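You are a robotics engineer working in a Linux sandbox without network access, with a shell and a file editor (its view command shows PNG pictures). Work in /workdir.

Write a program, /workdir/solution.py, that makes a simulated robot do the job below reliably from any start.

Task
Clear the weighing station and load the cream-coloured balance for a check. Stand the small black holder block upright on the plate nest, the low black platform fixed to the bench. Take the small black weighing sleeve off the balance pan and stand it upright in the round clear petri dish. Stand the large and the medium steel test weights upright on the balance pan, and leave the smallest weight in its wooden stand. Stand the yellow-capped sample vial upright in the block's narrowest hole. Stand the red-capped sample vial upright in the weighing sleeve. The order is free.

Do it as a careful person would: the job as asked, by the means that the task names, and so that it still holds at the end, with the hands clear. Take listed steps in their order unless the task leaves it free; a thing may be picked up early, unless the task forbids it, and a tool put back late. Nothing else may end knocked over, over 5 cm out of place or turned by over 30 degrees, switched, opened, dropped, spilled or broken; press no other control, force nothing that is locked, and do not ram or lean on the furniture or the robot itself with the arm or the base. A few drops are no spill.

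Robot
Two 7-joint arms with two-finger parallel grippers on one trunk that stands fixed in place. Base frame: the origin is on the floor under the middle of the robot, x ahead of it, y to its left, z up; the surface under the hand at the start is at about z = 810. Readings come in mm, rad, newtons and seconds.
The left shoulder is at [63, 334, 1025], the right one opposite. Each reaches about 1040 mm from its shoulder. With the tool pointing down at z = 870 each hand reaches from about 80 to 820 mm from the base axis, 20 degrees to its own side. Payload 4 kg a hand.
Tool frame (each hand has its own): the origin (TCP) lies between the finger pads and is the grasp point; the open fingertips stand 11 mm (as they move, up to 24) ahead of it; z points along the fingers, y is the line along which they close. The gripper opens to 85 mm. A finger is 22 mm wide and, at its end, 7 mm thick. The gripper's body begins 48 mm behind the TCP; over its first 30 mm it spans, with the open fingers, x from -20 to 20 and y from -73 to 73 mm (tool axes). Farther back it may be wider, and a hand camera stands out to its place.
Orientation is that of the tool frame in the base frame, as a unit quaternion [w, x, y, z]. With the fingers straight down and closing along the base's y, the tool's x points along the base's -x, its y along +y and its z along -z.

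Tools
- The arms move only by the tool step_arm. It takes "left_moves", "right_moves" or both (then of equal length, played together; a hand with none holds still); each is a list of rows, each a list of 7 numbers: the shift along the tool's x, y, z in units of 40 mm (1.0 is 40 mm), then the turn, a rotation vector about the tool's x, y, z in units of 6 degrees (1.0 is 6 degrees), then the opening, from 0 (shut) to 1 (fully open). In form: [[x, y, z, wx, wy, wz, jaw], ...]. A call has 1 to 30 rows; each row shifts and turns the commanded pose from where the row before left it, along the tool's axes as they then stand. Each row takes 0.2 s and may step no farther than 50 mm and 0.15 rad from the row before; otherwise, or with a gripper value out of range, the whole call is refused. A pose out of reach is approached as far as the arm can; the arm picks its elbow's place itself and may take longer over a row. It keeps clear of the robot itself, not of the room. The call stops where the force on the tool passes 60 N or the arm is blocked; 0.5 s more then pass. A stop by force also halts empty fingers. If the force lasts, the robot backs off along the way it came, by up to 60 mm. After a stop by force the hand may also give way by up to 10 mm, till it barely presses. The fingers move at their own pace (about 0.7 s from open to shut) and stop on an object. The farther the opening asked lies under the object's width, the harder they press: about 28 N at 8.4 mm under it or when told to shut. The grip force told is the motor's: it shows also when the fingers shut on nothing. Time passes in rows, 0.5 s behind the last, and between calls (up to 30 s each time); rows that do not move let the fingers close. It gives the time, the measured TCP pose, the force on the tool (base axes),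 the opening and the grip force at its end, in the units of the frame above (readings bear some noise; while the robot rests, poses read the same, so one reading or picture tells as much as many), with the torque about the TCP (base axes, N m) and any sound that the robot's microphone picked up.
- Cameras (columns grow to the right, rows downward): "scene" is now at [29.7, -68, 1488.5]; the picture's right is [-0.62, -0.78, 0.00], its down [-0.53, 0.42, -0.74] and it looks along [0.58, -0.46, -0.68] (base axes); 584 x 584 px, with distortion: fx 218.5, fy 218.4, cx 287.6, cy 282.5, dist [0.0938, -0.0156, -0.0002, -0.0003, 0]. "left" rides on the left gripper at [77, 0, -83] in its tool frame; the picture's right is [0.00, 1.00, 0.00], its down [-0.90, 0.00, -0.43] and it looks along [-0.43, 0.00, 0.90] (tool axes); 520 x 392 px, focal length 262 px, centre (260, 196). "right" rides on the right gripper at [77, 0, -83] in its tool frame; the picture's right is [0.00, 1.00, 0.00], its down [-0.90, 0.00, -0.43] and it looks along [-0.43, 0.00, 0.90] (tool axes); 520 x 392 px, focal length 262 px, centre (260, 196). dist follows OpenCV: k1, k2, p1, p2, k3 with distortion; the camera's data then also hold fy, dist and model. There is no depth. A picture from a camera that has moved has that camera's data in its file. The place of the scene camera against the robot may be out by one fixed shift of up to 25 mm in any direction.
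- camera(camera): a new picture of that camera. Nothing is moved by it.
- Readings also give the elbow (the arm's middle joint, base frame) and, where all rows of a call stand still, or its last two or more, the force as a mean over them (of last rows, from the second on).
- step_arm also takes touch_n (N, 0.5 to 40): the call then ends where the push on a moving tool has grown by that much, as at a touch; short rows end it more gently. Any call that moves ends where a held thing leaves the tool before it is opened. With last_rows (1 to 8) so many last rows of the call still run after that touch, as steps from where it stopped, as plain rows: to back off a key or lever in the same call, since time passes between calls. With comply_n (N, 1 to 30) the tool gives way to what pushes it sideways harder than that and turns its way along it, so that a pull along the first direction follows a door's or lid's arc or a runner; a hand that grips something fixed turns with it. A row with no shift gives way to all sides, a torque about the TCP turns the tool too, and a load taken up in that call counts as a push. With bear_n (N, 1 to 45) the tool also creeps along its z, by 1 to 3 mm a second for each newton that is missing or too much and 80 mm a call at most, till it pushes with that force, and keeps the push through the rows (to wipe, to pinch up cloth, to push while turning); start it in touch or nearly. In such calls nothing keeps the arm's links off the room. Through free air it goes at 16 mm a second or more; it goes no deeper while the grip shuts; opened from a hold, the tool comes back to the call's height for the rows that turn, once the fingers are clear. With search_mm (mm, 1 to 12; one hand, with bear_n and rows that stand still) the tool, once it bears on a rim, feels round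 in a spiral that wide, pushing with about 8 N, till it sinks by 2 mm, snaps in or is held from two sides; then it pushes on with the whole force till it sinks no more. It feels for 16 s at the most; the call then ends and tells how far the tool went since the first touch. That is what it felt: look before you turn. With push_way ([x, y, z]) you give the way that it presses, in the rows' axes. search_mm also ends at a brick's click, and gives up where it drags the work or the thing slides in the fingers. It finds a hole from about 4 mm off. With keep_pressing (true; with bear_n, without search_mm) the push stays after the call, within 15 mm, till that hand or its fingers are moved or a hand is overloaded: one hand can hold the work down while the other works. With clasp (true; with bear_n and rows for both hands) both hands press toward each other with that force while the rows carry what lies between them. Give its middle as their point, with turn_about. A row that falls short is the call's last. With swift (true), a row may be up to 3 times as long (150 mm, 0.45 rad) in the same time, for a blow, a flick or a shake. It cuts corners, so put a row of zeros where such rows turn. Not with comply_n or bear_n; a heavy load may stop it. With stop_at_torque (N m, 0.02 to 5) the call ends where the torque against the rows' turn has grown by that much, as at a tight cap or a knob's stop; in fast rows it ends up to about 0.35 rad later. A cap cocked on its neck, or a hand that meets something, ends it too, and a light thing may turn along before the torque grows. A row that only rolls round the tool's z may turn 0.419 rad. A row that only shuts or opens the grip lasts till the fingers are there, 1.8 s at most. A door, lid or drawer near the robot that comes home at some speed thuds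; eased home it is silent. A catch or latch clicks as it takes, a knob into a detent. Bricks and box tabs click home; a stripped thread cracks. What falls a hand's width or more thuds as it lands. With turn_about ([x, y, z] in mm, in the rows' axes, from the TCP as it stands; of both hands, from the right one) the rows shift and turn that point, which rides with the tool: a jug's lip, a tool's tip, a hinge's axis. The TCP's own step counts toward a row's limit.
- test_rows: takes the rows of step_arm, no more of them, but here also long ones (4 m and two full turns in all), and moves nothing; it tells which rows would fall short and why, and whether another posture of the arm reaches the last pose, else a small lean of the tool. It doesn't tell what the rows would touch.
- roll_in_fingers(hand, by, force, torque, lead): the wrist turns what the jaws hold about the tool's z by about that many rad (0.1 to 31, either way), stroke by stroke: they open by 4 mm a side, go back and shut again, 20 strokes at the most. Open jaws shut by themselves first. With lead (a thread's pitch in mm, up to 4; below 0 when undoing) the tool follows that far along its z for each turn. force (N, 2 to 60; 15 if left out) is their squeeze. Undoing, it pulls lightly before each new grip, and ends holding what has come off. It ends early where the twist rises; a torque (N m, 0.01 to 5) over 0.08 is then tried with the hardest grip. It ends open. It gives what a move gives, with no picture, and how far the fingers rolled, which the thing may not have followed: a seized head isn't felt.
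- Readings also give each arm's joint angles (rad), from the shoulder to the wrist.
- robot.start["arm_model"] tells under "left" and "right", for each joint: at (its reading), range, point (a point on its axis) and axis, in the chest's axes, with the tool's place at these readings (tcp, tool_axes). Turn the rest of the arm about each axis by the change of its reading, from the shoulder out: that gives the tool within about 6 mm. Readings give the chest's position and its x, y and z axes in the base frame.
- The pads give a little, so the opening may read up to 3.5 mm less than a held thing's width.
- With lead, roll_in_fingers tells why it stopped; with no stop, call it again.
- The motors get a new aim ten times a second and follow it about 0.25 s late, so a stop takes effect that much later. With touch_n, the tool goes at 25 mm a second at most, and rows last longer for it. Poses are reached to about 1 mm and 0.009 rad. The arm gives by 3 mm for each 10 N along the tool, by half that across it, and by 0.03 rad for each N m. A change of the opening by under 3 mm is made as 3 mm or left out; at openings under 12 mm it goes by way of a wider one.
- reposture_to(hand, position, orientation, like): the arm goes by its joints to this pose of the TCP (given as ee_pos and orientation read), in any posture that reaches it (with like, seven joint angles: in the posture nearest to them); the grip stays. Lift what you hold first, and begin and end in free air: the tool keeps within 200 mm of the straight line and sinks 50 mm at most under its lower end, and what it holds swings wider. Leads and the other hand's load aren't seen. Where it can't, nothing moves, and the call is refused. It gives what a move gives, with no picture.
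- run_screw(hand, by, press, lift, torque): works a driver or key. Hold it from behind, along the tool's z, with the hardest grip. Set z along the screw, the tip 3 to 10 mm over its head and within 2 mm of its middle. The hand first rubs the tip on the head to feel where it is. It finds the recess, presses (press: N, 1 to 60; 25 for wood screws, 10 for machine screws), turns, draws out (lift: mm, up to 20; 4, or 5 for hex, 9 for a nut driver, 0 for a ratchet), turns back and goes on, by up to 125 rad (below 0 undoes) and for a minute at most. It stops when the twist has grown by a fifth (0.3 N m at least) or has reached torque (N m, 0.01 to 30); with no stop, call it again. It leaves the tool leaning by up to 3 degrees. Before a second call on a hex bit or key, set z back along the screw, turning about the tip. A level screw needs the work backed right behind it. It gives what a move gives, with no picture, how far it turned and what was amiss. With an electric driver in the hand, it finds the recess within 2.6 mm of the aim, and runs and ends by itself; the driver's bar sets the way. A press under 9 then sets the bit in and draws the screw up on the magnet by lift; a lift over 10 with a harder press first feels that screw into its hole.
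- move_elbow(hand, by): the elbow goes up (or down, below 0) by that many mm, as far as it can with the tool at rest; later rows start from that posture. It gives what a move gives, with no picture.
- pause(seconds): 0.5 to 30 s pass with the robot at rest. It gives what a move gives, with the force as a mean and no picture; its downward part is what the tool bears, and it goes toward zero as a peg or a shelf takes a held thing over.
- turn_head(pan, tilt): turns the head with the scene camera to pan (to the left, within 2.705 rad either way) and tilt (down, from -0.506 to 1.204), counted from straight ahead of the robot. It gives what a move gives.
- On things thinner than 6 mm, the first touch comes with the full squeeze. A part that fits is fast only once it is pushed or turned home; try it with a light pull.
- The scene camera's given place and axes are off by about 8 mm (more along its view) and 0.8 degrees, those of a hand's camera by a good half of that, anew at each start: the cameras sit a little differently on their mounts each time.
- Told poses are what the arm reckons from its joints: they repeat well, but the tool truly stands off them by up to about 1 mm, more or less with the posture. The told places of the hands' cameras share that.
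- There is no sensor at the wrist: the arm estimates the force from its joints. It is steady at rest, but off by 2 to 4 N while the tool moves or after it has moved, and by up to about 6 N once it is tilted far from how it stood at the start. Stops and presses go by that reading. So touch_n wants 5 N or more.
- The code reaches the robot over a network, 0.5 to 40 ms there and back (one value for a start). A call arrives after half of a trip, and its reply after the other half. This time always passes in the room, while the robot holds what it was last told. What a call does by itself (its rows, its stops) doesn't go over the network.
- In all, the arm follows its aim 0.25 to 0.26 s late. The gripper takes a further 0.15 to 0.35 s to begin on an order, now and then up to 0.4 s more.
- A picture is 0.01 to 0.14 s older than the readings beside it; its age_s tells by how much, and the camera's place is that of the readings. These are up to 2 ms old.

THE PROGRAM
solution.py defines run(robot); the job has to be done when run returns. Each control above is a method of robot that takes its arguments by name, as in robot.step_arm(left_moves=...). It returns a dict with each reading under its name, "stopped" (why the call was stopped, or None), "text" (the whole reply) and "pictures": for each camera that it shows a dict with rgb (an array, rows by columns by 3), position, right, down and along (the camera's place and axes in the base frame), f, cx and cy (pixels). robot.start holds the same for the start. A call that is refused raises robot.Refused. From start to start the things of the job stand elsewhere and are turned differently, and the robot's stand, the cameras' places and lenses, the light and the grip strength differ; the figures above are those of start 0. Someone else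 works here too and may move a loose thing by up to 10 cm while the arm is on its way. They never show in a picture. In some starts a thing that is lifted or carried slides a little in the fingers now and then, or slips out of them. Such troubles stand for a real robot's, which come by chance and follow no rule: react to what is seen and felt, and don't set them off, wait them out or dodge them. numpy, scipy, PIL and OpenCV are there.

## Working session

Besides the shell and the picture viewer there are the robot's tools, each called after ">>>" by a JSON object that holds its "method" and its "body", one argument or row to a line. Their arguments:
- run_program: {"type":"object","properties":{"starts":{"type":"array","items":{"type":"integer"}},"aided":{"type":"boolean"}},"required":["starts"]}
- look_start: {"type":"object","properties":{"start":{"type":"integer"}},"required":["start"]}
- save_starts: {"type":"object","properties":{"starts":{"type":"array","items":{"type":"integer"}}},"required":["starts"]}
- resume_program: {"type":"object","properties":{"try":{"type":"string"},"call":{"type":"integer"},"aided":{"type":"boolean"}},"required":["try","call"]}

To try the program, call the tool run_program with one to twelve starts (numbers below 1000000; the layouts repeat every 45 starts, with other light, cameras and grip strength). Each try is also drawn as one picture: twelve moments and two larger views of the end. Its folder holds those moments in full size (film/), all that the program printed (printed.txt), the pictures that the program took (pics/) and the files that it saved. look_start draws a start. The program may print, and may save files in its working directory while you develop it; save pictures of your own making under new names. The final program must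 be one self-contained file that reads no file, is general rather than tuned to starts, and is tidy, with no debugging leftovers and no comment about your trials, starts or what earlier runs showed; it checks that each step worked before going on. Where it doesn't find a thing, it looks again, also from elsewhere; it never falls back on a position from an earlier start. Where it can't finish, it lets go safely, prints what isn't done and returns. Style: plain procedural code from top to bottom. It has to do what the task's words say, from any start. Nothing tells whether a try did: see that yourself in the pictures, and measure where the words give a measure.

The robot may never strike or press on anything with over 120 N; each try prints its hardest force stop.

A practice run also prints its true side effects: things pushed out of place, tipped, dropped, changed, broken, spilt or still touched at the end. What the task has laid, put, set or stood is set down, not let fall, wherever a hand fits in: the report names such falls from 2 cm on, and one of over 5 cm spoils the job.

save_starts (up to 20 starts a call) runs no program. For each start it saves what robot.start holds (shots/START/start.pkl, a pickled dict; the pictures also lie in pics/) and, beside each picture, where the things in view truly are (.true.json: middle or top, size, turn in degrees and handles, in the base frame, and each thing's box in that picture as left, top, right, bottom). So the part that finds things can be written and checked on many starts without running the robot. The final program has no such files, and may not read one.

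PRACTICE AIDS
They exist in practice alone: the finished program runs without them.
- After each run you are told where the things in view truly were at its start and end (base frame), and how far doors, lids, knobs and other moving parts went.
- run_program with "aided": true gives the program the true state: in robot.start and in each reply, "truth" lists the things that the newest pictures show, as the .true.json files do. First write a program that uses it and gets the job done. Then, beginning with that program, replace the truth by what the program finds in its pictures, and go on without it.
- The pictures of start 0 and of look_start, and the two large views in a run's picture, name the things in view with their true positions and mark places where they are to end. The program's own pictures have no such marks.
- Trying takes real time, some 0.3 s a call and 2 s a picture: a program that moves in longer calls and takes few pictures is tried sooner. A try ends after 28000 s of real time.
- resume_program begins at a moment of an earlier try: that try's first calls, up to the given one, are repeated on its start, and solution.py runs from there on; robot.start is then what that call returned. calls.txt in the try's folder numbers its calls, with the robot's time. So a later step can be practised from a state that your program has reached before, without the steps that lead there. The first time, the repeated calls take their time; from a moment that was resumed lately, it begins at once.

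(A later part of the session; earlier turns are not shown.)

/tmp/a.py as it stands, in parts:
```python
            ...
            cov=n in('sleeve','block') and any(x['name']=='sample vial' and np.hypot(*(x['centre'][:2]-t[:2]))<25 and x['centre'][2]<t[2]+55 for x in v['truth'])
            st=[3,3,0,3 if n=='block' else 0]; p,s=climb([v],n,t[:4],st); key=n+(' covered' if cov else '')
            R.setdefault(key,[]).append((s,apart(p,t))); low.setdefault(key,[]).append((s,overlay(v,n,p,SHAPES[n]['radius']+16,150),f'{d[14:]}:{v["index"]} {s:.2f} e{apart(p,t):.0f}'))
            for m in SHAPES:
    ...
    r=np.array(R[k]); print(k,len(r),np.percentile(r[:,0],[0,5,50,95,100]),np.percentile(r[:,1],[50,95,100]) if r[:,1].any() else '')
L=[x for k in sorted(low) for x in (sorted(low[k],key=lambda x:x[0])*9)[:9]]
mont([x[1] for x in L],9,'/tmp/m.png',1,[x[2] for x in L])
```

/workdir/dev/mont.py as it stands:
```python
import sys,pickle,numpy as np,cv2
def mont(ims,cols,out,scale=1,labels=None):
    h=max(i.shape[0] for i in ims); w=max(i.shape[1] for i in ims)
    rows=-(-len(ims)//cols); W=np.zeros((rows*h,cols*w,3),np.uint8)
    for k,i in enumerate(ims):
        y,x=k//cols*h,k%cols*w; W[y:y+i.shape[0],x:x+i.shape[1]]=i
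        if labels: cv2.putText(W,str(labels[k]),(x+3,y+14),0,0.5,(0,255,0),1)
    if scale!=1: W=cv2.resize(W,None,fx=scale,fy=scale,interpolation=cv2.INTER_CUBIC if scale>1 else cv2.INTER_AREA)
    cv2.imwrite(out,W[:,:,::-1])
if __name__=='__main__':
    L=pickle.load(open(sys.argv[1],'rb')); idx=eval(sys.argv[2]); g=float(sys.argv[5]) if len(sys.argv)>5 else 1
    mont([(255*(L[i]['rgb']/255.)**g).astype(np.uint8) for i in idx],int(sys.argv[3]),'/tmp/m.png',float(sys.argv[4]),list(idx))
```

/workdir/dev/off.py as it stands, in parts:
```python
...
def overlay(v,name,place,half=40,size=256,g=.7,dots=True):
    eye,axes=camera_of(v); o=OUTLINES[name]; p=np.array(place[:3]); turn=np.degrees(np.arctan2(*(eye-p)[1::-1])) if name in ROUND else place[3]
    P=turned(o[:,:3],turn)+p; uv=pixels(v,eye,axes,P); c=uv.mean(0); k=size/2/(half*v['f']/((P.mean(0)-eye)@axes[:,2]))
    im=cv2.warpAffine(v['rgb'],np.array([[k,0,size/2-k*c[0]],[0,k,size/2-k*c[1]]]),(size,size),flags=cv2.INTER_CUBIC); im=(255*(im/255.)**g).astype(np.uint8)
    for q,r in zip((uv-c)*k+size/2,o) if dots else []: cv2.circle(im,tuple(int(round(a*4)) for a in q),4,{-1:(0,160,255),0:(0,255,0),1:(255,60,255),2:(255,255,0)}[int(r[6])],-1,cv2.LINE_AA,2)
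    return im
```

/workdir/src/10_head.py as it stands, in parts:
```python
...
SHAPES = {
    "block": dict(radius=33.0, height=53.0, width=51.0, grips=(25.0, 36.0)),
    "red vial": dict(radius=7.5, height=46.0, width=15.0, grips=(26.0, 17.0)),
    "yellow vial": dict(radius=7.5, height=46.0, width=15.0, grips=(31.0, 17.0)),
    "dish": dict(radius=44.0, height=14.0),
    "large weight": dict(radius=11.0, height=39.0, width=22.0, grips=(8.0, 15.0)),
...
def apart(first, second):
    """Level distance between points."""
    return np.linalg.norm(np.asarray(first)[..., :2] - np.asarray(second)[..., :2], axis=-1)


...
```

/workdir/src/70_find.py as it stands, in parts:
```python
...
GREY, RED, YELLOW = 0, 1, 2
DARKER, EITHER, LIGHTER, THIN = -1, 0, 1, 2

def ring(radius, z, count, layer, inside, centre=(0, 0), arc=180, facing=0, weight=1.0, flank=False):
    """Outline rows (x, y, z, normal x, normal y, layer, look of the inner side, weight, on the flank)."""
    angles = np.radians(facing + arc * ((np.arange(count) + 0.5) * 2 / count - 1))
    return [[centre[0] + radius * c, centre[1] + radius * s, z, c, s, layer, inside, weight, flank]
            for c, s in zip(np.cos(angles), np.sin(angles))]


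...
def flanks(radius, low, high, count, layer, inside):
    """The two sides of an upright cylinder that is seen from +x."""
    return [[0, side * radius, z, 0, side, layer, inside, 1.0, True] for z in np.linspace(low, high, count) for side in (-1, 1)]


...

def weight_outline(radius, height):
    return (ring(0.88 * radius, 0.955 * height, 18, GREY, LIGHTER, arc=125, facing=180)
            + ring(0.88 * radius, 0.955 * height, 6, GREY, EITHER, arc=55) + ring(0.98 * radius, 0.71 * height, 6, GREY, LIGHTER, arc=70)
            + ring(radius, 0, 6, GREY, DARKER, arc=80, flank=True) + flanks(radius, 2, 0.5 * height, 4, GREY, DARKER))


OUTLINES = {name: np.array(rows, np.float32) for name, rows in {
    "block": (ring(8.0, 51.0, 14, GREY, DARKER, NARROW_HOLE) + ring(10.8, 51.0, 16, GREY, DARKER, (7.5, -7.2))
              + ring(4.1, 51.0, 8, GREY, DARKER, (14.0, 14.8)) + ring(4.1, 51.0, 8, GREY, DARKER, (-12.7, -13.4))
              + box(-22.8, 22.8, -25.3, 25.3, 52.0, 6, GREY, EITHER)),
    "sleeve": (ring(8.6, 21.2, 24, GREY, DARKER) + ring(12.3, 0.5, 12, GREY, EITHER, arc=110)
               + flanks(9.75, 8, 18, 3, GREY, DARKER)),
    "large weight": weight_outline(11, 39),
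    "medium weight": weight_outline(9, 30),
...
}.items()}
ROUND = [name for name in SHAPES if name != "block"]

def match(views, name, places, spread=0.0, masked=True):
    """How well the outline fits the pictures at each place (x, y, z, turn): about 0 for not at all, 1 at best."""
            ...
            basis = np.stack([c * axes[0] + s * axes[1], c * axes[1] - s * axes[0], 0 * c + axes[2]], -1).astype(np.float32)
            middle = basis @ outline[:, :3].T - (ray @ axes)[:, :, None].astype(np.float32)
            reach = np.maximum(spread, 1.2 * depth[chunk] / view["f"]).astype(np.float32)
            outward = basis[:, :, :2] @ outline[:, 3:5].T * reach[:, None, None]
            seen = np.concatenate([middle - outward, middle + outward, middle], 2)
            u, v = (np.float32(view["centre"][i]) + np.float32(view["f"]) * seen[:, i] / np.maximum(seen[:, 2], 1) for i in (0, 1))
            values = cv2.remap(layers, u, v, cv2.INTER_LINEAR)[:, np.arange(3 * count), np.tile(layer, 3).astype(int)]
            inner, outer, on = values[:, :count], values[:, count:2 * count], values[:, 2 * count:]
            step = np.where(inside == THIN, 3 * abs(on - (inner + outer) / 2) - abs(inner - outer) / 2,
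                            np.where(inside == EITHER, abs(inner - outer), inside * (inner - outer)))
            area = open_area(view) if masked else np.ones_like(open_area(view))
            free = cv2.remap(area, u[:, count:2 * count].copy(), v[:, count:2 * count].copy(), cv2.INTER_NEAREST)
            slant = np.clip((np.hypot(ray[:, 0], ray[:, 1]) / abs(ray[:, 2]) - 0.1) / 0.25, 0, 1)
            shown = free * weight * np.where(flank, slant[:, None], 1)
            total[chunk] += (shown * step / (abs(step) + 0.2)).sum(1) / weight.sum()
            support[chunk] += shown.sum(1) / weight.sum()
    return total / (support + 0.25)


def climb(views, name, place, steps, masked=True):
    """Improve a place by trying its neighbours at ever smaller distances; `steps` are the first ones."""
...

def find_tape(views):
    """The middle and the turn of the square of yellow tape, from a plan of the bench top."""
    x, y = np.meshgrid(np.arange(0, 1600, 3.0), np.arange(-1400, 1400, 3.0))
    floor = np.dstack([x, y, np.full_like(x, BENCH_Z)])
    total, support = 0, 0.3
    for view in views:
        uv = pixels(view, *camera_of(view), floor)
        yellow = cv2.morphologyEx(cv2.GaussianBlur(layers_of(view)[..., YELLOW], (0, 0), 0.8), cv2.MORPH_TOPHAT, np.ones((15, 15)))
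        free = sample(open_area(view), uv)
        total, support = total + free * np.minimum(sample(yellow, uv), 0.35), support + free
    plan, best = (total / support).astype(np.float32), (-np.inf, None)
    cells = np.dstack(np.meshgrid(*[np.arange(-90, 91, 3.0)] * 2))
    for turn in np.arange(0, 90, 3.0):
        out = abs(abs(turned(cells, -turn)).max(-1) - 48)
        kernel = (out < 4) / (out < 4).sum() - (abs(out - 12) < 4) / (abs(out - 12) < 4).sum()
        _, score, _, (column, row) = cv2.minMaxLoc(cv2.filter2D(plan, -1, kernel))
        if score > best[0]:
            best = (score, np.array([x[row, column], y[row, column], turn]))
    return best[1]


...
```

View /tmp/m.png

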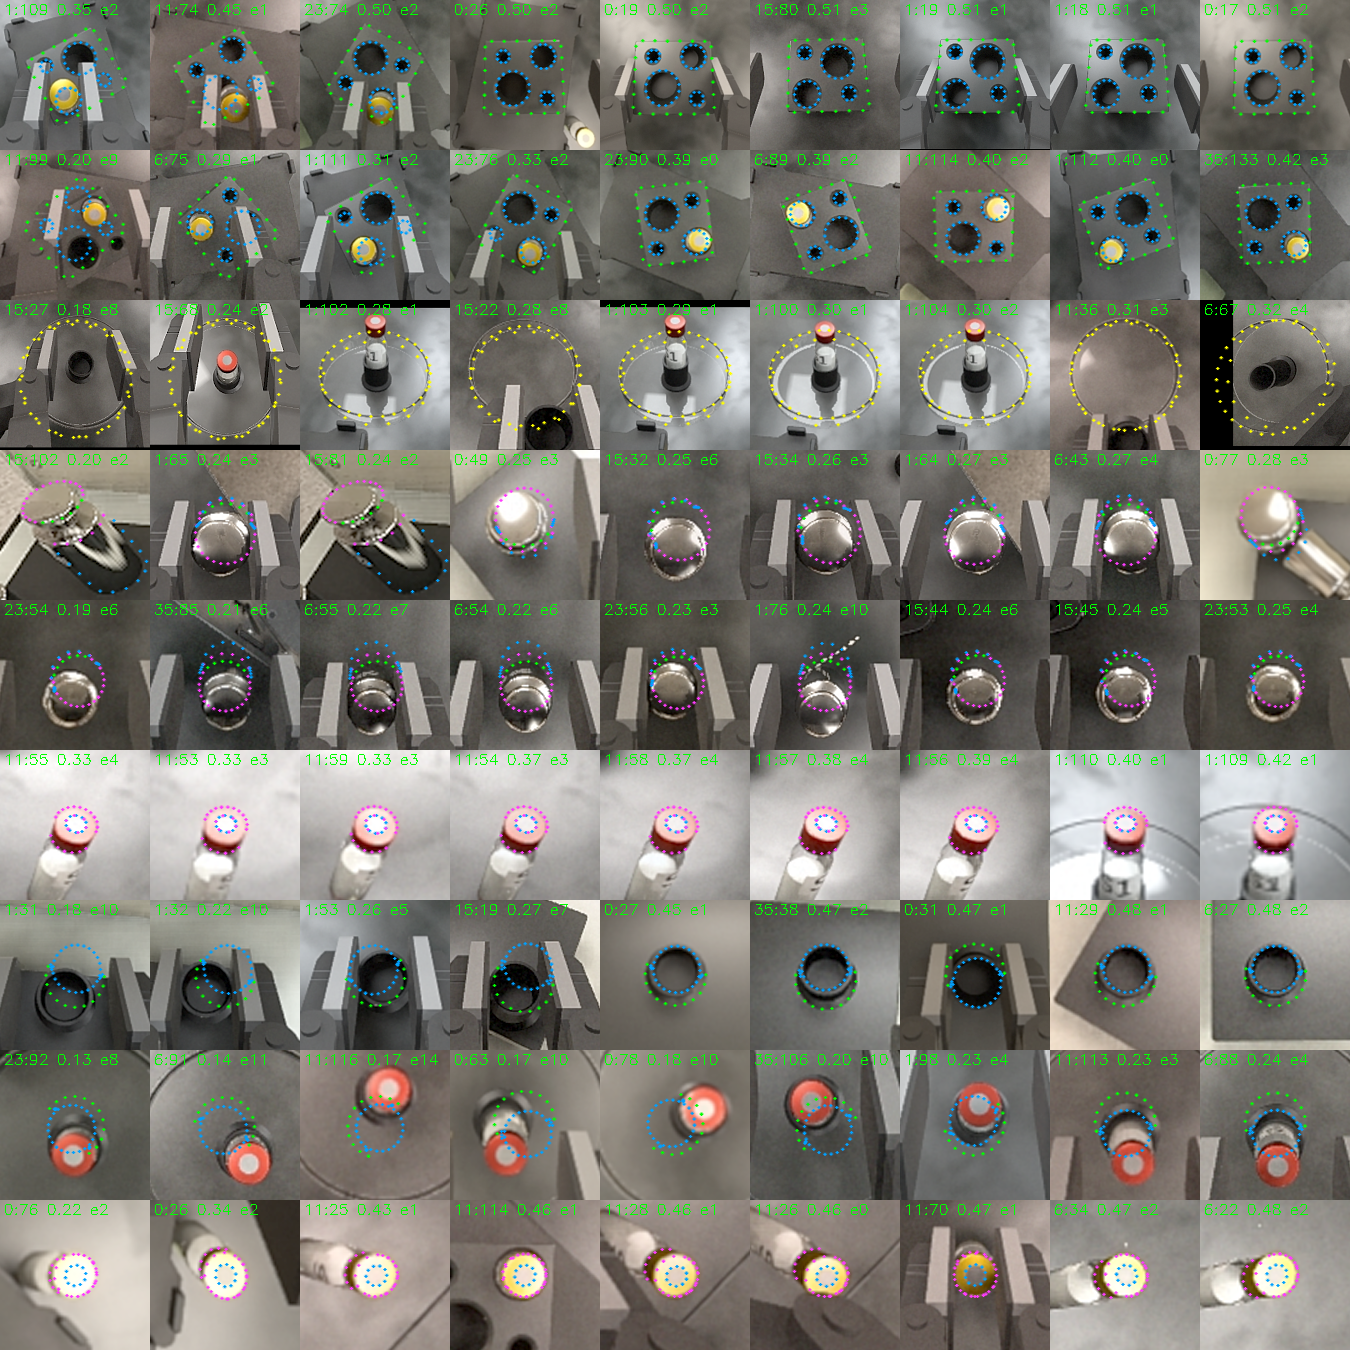

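```bash
cd /workdir; python3 - <<'E'
s=open('/workdir/src/70_find.py').read()
s=s.replace("DARKER, EITHER, LIGHTER, THIN = -1, 0, 1, 2","DARKER, EITHER, LIGHTER, THIN, GLINT = -1, 0, 1, 2, 3")
a=s.index('def weight_outline'); b=s.index('OUTLINES =')
s=s[:a]+'''def weight_outline(radius, height):
    return (ring(0.88 * radius, 0.955 * height, 18, GREY, GLINT, arc=125, facing=180)
            + ring(0.88 * radius, 0.955 * height, 6, GREY, EITHER, arc=55) + ring(0.98 * radius, 0.71 * height, 8, GREY, GLINT, arc=80)
            + ring(radius, 0, 6, GREY, DARKER, arc=80, flank=True) + flanks(radius, 2, 0.5 * height, 4, GREY, DARKER))


'''+s[b:]
s=s.replace('''    "large weight": weight_outline''','''    "filled sleeve": (ring(8.2, 22, 10, GREY, LIGHTER, arc=60) + ring(12.3, 0.5, 12, GREY, EITHER, arc=100)
                      + flanks(9.75, 6, 20, 5, GREY, DARKER)),
    "large weight": weight_outline''')
s=s.replace('''ROUND = [name for name in SHAPES if name != "block"]''','''ROUND = [name for name in OUTLINES if name not in ("block", "bench") and "lying" not in name]''')
s=s.replace('''            step = np.where(inside == THIN, 3 * abs(on - (inner + outer) / 2) - abs(inner - outer) / 2,
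                            np.where(inside == EITHER, abs(inner - outer), inside * (inner - outer)))
''','''            step = np.select([inside == THIN, inside == GLINT, inside == EITHER],
                             [3 * abs(on - (inner + outer) / 2) - abs(inner - outer) / 2, np.maximum(inner, on) - outer, abs(inner - outer)],
                             inside * (inner - outer))
''')
s=s.replace('''def find_tape''','''def best_near(views, name, place, reach, masked=True):
    """The best place within `reach` of the given one, and its score."""
    offsets = np.arange(-reach, reach + 0.1, 1.0)
    turns = [0] if name in ROUND else np.arange(-9, 10, 3.0)
    places = place + np.array(np.meshgrid(offsets, offsets, [0], turns)).reshape(4, -1).T
    best = places[match(views, name, places, 0.8, masked).argmax()]
    return climb(views, name, best, [0.5, 0.5, 0, 0 if name in ROUND else 1.5], masked)


def find_tape''')
open('/workdir/src/70_find.py','w').write(s)
s=open('/tmp/a.py').read()
s=s.replace("st=[3,3,0,3 if n=='block' else 0]; p,s=climb([v],n,t[:4],st); key=n+(' covered' if cov else '')","""st=7; mn='filled sleeve' if cov and n=='sleeve' else n; p,s=best_near([v],mn,t[:4],st if mn==n else 3); key=n+(' covered' if cov else '')
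            obl=apart(eye,t)/(eye[2]-t[2])
            if mn!=n and obl<.4: continue
            if 'vial' in n and t[2]<811 and obl>.4: R.setdefault('sleeve covered absent',[]).append((best_near([v],'filled sleeve',t[:4],3)[1],0))""").replace("climb(","best_near(").replace("overlay(v,n,p","overlay(v,mn,p").replace("for k in sorted(low) for","for k in sorted(low) if 'weight' in k or 'sleeve' in k for")
open('/tmp/a.py','w').write(s)
E
sed -i 's/2:(255,255,0)}/2:(255,255,0),3:(255,0,0)}/' dev/off.py; time python3 /tmp/a.py | grep -v "vial at"
```

```text
block 106 [0.35 0.51 0.57 0.64 0.66] [1.26 2.49 3.49]
block absent 115 [0.   0.05 0.11 0.16 0.19] 
block covered 14 [0.26 0.29 0.4  0.48 0.5 ] [1.69 2.63 2.88]
dish 73 [0.21 0.3  0.44 0.57 0.64] [1.7  2.87 5.39]
dish absent 61 [0.02 0.03 0.08 0.13 0.15] 
large weight 92 [0.25 0.32 0.45 0.53 0.56] [2.26 5.19 6.48]
large weight absent 73 [0.   0.05 0.09 0.14 0.21] 
large weight at medium weight 61 [-0.32 -0.31 -0.22 -0.09 -0.02] 
large weight at red vial 73 [-0.42 -0.4  -0.32 -0.16 -0.11] 
large weight at yellow vial 57 [-0.41 -0.39 -0.32 -0.17  0.06] 
medium weight 61 [0.21 0.32 0.48 0.54 0.56] [1.88 3.41 7.36]
medium weight absent 54 [0.   0.   0.09 0.22 0.27] 
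medium weight at large weight 92 [-0.24 -0.21 -0.13 -0.02  0.05] 
medium weight at red vial 73 [-0.36 -0.32 -0.19  0.    0.01] 
medium weight at yellow vial 57 [-0.3  -0.26 -0.1   0.03  0.09] 
red vial 73 [0.33 0.37 0.56 0.6  0.61] [1.27 3.54 3.76]
red vial absent 67 [0.   0.   0.03 0.06 0.11] 
sleeve 74 [0.45 0.48 0.55 0.63 0.68] [1.48 3.18 3.56]
sleeve absent 73 [0.   0.   0.1  0.2  0.24] 
sleeve covered 7 [0.54 0.54 0.59 0.6  0.6 ] [2.07 3.96 3.99]
sleeve covered absent 23 [0.14 0.17 0.22 0.27 0.28] 
yellow vial 57 [0.22 0.45 0.58 0.63 0.64] [1.12 2.26 3.8 ]
yellow vial absent 50 [0.   0.   0.04 0.07 0.1 ] 
real	0m28.965s
user	0m28.220s
sys	0m1.479s
```

View /tmp/m.png

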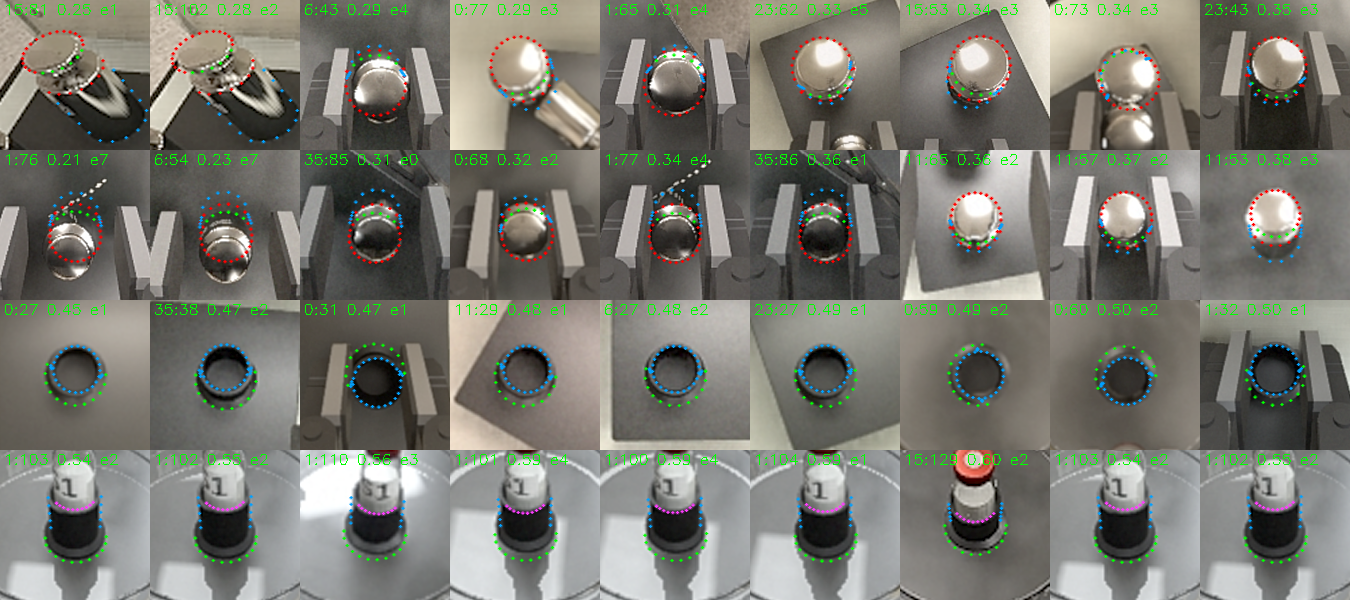

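```bash
cd /workdir; ls; ls src dev old; wc -l src/*; cat dev/build.sh; cat src/10_head.py src/20_room.py
```

```text
dev
old
pics
runs
shots
solution.py
src
start0
dev:
aid.py
ba.py
base.py
build.sh
crops.py
data.py
explore.py
fing.py
fix.py
geo.py
geofit.py
layouts.py
lg
mont.py
off.py
offplan.py
rect.py
wrap.py

old:
80_job0.py
src_ctx2

src:
10_head.py
20_room.py
30_plan.py
40_move.py
50_look.py
60_see.py
70_find.py
  114 src/10_head.py
  171 src/20_room.py
  222 src/30_plan.py
  147 src/40_move.py
   76 src/50_look.py
  103 src/60_see.py
  159 src/70_find.py
  992 total
#!/bin/bash
cd /workdir
if [ "$1" = aid ]; then cat src/10_head.py src/20_room.py src/30_plan.py src/40_move.py src/50_look.py src/80_job0.py dev/wrap.py dev/aid.py > solution.py
elif [ "$1" = final ]; then cat src/[1-7]*.py src/90_job.py > solution.py
else cat src/[1-7]*.py src/90_job.py dev/wrap.py > solution.py; fi
python3 -c "import ast;ast.parse(open('/workdir/solution.py').read())"
"""Clear the weighing station and load the balance.

Lengths are in mm and angles in degrees. A pose is (x, y, z, heading, tilt) of the TCP in the base
frame: the hand camera stands toward `heading`, and the fingers lean by `tilt` toward that side.
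The bench frame has its origin under the middle of the plate nest and x along the nest's long side.
A loose thing is known by the point `at` on the surface under its middle, by its `turn` and by
whether it is `lying`; the top of a lying thing points toward `turn`.
"""
import cv2
import numpy as np
from scipy.optimize import least_squares
from scipy.spatial.transform import Rotation

SIDE = {"left": 1, "right": -1}
UPPER_ARM, FOREARM, HAND_LENGTH = 420.8, 314.4, 309.5
OPEN = 85.2
HIGH = 1200.0

BENCH_Z, DISH_Z, NEST_Z, BALANCE_Z, PAN_Z = 810.0, 814.0, 839.0, 856.0, 868.0
PAN = np.array([295.5, 463.0])
NARROW_HOLE = np.array([-12.4, 13.3])

# The station's equipment in the bench frame: x from, x to, y from, y to, bottom, top.
FIXTURES = np.array([
    [-160, 700, -700, 582, 0, BENCH_Z],  # bench
    [-57, -19, 436, 470, 0, 821],  # shaker: four feet, rail, body, rack, vials
    [111, 149, 436, 470, 0, 821],
    [-57, -19, 525, 562, 0, 821],
    [111, 149, 525, 562, 0, 821],
    [-39, 131, 451, 461, 0, 821],
    [-39, 131, 459, 542, 0, 905],
    [-27, 101, 449, 537, 898, 930],
    [-21, 95, 455, 531, 898, 951],
    [195, 226, 392, 534, 0, 860],  # balance: front bar, base, pan, tower, display, lugs
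    [224, 366, 395, 531, 0, BALANCE_Z],
    [255.5, 335.5, 431, 495, 0, PAN_Z],
    [362, 530, 392, 535, 0, 1040],
    [385, 530, 388, 538, 0, 1105],
    [378, 402, 372, 555, 0, 872],
    [-64, 64, -43, 43, 0, NEST_Z],  # nest and its corner tabs
    [-70, -55, -47, -33, 0, 845],
    [-70, -55, 33, 47, 0, 845],
    [55, 70, -47, -33, 0, 845],
    [55, 70, 33, 47, 0, 845],
    [-27, 7, 81, 153, 0, 935],  # clamp, its jaws and vial, and the vial's cap on the bench
    [-20, 0, 96, 138, 0, 960],
    [-18, -2, 109, 125, 0, 986],
    [-69, -54, 270, 285, 0, 820],
    [425, 540, -75, 25, 0, 1090],  # plate hotel
    [225, 700, 660, 810, 0, 970],  # barrier posts and belt
    [-620, -268, -132, 68, 0, 900],  # control box
    [-51, 80, -288, -199, 0, 826],  # well plate and tube rack
    [-213, -85, -278, -188, 0, 862],
], float)

# The clamp's hoses, the shaker's lead and the balance's cord: a radius and points along them.
CABLES = [
    (10, [(-17, 155, 853), (-17, 185, 853), (0, 212, 846), (45, 240, 833), (90, 270, 820), (108, 283, 813)]),
    (7, [(108, 283, 815), (102, 340, 820), (112, 370, 830), (148, 430, 874), (152, 464, 880), (133, 467, 878)]),
    (10, [(445, 369, 815), (505, 380, 1075)]),
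]

# Radius and height of each loose thing, its width in the fingers, and how far over its foot they
# end: as a rule, and where room is short.
SHAPES = {
    "block": dict(radius=33.0, height=53.0, width=51.0, grips=(25.0, 36.0)),
    "red vial": dict(radius=7.5, height=46.0, width=15.0, grips=(26.0, 17.0)),
    "yellow vial": dict(radius=7.5, height=46.0, width=15.0, grips=(31.0, 17.0)),
    "dish": dict(radius=44.0, height=14.0),
    "large weight": dict(radius=11.0, height=39.0, width=22.0, grips=(8.0, 15.0)),
    "medium weight": dict(radius=9.0, height=30.0, width=18.0, grips=(6.0, 12.0)),
    "sleeve": dict(radius=12.5, height=22.0, width=19.5, grips=(7.0, 12.0)),
}
BLOCK_HALF = np.array([23.0, 25.5])

# What each thing is to stand in, how far its floor lies over its foot, and how deep it is.
HOLDERS = {"sleeve": ("dish", 4.0, 0.0), "red vial": ("sleeve", 3.0, 19.0), "yellow vial": ("block", 25.0, 28.0)}

state = {}


def wrap(angle, period=360.0):
    return (angle + period / 2) % period - period / 2


def unit(vectors):
    return vectors / np.maximum(np.linalg.norm(vectors, axis=-1, keepdims=True), 1e-9)


def apart(first, second):
    """Level distance between points."""
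    return np.linalg.norm(np.asarray(first)[..., :2] - np.asarray(second)[..., :2], axis=-1)


def turned(points, angle):
    """Points (x, y, ...) turned about the vertical."""
    points = np.array(points, float)
    c, s = np.cos(np.radians(angle)), np.sin(np.radians(angle))
    points[..., :2] = points[..., :2] @ np.array([[c, s], [-s, c]])
    return points


def from_bench(points):
    points = turned(points, state["bench"][2])
    points[..., :2] += state["bench"][:2]
    return points


def to_bench(points):
    points = np.array(points, float)
    points[..., :2] -= state["bench"][:2]
    return turned(points, -state["bench"][2])


# ---------------------------------------------------------------- the arm and the room around it

def axes_of(heading, tilt):
    h, t = np.broadcast_arrays(np.radians(heading), np.radians(tilt))
    x = np.stack([np.cos(t) * np.cos(h), np.cos(t) * np.sin(h), np.sin(t)], -1)
    z = np.stack([np.sin(t) * np.cos(h), np.sin(t) * np.sin(h), -np.cos(t)], -1)
    return np.stack([x, np.cross(z, x), z], -1)


def shoulder(hand):
    return np.array([60.0, 330.0 * SIDE[hand], 1025.0])


def bearing(hand, points):
    offset = np.asarray(points)[..., :2] - shoulder(hand)[:2]
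    return np.degrees(np.arctan2(offset[..., 1], offset[..., 0]))


def unwound(hand, poses):
    """The same poses with the heading that the wrist reaches without passing its stop."""
    poses = np.array(poses, float)
    poses[..., 3] = bearing(hand, poses) + wrap(poses[..., 3] - bearing(hand, poses))
    return poses


def angle_about(axis, start, end):
    return np.arctan2((np.cross(start, end) * axis).sum(-1), (start * end).sum(-1))


def posture(hand, poses):
    """Elbow, wrist and joint angles of the arm that holds these poses with its elbow up."""
    axes = axes_of(poses[..., 3], poses[..., 4])
    tool = axes[..., 2]
    wrist = poses[..., :3] - HAND_LENGTH * tool
    line = wrist - shoulder(hand)
    span = np.clip(np.linalg.norm(line, axis=-1, keepdims=True), 120, UPPER_ARM + FOREARM - 0.1)
    line = unit(line)
    up = unit([0, 0, 1] - line * line[..., 2:])
    along = (UPPER_ARM ** 2 - FOREARM ** 2 + span ** 2) / (2 * span)
    upper = along * line + np.sqrt(UPPER_ARM ** 2 - along ** 2) * up
    elbow = shoulder(hand) + upper
    fore, hinge = unit(wrist - elbow), np.cross(up, line)
    bend = unit(np.cross(fore, tool))
    side = SIDE[hand]
    joints = np.stack([-side * np.radians(bearing(hand, wrist)),
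                       angle_about(hinge, np.array([0, 0, 1.0]), unit(upper)),
                       np.zeros(line.shape[:-1]),
                       angle_about(hinge, unit(upper), fore),
                       side * angle_about(fore, hinge, bend),
                       angle_about(bend, fore, tool),
                       side * angle_about(tool, bend, -axes[..., 1])], -1)
    return elbow, wrist, joints


def strain(hand, poses):
    """0 for an easy posture, 1 at the end of what the arm can do."""
    _, wrist, joints = posture(hand, poses)
    span = np.linalg.norm(wrist - shoulder(hand), axis=-1)
    roll, bend, spin = np.abs(np.moveaxis(joints[..., 4:], -1, 0))
    spin = np.where(roll < 2, spin, np.radians(abs(poses[..., 3] - bearing(hand, poses))) + 1.5)
    return np.max([0 * span, (span - 640) / 92, (380 - span) / 95, (260 - apart(poses, shoulder(hand))) / 90,
                   (0.3 - joints[..., 1]) / 0.25,
                   (0.5 - bend) / 0.55, (bend - 1.7) / 0.25, (roll - 1.2) / 2.1, (spin - 1.6) / 1.1,
                   abs(poses[..., 3] - bearing(hand, poses)) / 40 - 3,
                   (-SIDE[hand] * bearing(hand, wrist) - 55) / 30,
                   (SIDE[hand] * bearing(hand, wrist) - 100) / 30], axis=0)


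def fingertip(gap):
    return np.sqrt(57.4 ** 2 - (gap / 2 - 5.6) ** 2) - 32.9


def hand_balls(gap):
    """Balls (x, y, z, radius) in the tool frame that cover the hand."""
    y, tip = gap / 2, fingertip(gap)
    pivot = np.array([0, y + 25.5, tip - 51, 8])
    knuckle = np.array([0, 55 + gap / 12, -63 - gap / 3.6, 9])
    quarter = np.array([[7.5, y + 3.3, tip - 3.5, 3.5], [7, y + 4, tip - 13, 4.2], [6, y + 5.5, tip - 26, 5.5],
                        [6, y + 9, tip - 40, 8], [12, y / 2 + 9, tip / 2 - 62, 9], [0, 20, -76, 22],
                        pivot, knuckle, (pivot + knuckle) / 2])
    half = np.vstack([quarter, quarter[:5] * [-1, 1, 1, 1], [[62, 22, -158, 28], [-36, 10, -103, 22]]])
    middle = [[83, 0, -97, 26], [50, 0, -100, 24], [0, 0, -103, 42], [0, 0, -140, 40], [0, 0, -180, 40],
              [0, 0, -220, 44], [0, 0, -262, 50], [0, 0, -HAND_LENGTH, 58]]
    return np.vstack([half, half * [1, -1, 1, 1], middle])


def corners_of(name, thing):
    """Points around both ends of a loose thing."""
    radius, height = SHAPES[name]["radius"], SHAPES[name]["height"]
    points = np.array([turned([radius, 0, z], angle) for z in (0, height) for angle in range(0, 360, 45)])
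    if name == "block":
        points[:, :2] = np.clip(1.1 * points[:, :2], -BLOCK_HALF, BLOCK_HALF)
    if thing["lying"]:
        points = points[:, ::-1] + [-height / 2, 0, radius]
    return thing["at"] + turned(points, thing["turn"])


def fixed_solids():
    """Rows of (x, y, half x, half y, bottom, top, ring, rounding) in the bench frame."""
    rows = [[(x0 + x1) / 2, (y0 + y1) / 2, (x1 - x0) / 2, (y1 - y0) / 2, bottom, top, 0, 0]
            for x0, x1, y0, y1, bottom, top in FIXTURES]
    for radius, points in CABLES:
        for start, end in zip(points, points[1:]):
            for x, y, z in np.linspace(start, end, 2 + int(apart(start, end) / 11))[1:]:
                rows.append([x, y, 0, 0, z - 45, z + radius, 0, radius])
    return np.array(rows)


FIXED_SOLIDS = fixed_solids()


def loose_solids(skip=None):
    rows = []
    for name, thing in state["things"].items():
        if name != skip:
            radius, height = SHAPES[name]["radius"], SHAPES[name]["height"]
            if thing["lying"]:
                radius, height = np.hypot(radius, height / 2), 2 * radius
            ring, rounding = (radius - 1, 1.0) if name == "dish" else (0.0, radius)
            rows.append([*to_bench(thing["at"])[:2], 0, 0, 0, thing["at"][2] + height, ring, rounding])
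    return np.reshape(rows, (-1, 8))


def distance_to(solids, points, far=100.0):
    """How far the points are from the nearest solid, up to `far`."""
    points = to_bench(points).astype(np.float32)
    least = np.full(points.shape[:-1], far, np.float32)
    x, y, z = (points[..., i].copy() for i in range(3))
    low, high = points.reshape(-1, 3).min(0) - far, points.reshape(-1, 3).max(0) + far
    half = solids[:, 2:4] + solids[:, 6:].sum(1, keepdims=True)
    near = (solids[:, :2] + half > low[:2]).all(1) & (solids[:, :2] - half < high[:2]).all(1) & (solids[:, 5] > low[2])
    for cx, cy, hx, hy, bottom, top, ring, rounding in solids[near].tolist():
        aside = np.sqrt(np.maximum(abs(x - cx) - hx, 0) ** 2 + np.maximum(abs(y - cy) - hy, 0) ** 2)
        aside = np.maximum(abs(aside - ring) - rounding, 0)
        least = np.minimum(least, np.sqrt(aside ** 2 + np.maximum(np.maximum(z - top, bottom - z), 0) ** 2))
    return least


def clearance(hand, poses, gap, skip=None, load=None):
    """Least free distance around the hand, the arm and the `load`, a set of points in the tool frame."""
    solids, balls = np.vstack([FIXED_SOLIDS, loose_solids(skip)]), hand_balls(gap)
    if load is not None:
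        balls = np.vstack([balls, np.column_stack([load, np.zeros(len(load))])])
    centres = poses[:, None, :3] + balls[:, :3] @ axes_of(poses[:, 3], poses[:, 4]).swapaxes(1, 2)
    column = np.where(centres[..., 2] < 1150, apart(centres, shoulder(hand)) - 70, np.inf)
    least = (np.minimum(distance_to(solids, centres), column) - balls[:, 3]).min(1)
    elbow, wrist, _ = posture(hand, poses)
    forearm = elbow[:, None] + np.linspace(0, 0.85, 6)[:, None] * (wrist - elbow)[:, None]
    return np.minimum(least, distance_to(solids, forearm).min(1) - 65)


def surface_under(points):
    """The points moved onto the surface below them; their z is nan where no loose thing can rest."""
    points = np.column_stack([points[:, :2], np.full(len(points), BENCH_Z)])
    x, y = to_bench(points).T[:2]
    for x0, x1, y0, y1, bottom, top in FIXTURES:
        points[(x > x0 + 2) & (x < x1 - 2) & (y > y0 + 2) & (y < y1 - 2) & (points[:, 2] < top) & (bottom == 0), 2] = top
    points[~np.isin(points[:, 2], [BENCH_Z, NEST_Z, BALANCE_Z, PAN_Z]), 2] = np.nan
    if "dish" in state["things"]:
        points[apart(points, state["things"]["dish"]["at"]) < 38, 2] = DISH_Z
    return points


def shifted(pose, up=0.0, back=0.0):
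    pose = np.array(pose, float)
    pose[..., 2] += up
    pose[..., 0] -= back * np.cos(np.radians(pose[..., 3]))
    pose[..., 1] -= back * np.sin(np.radians(pose[..., 3]))
    return pose
```

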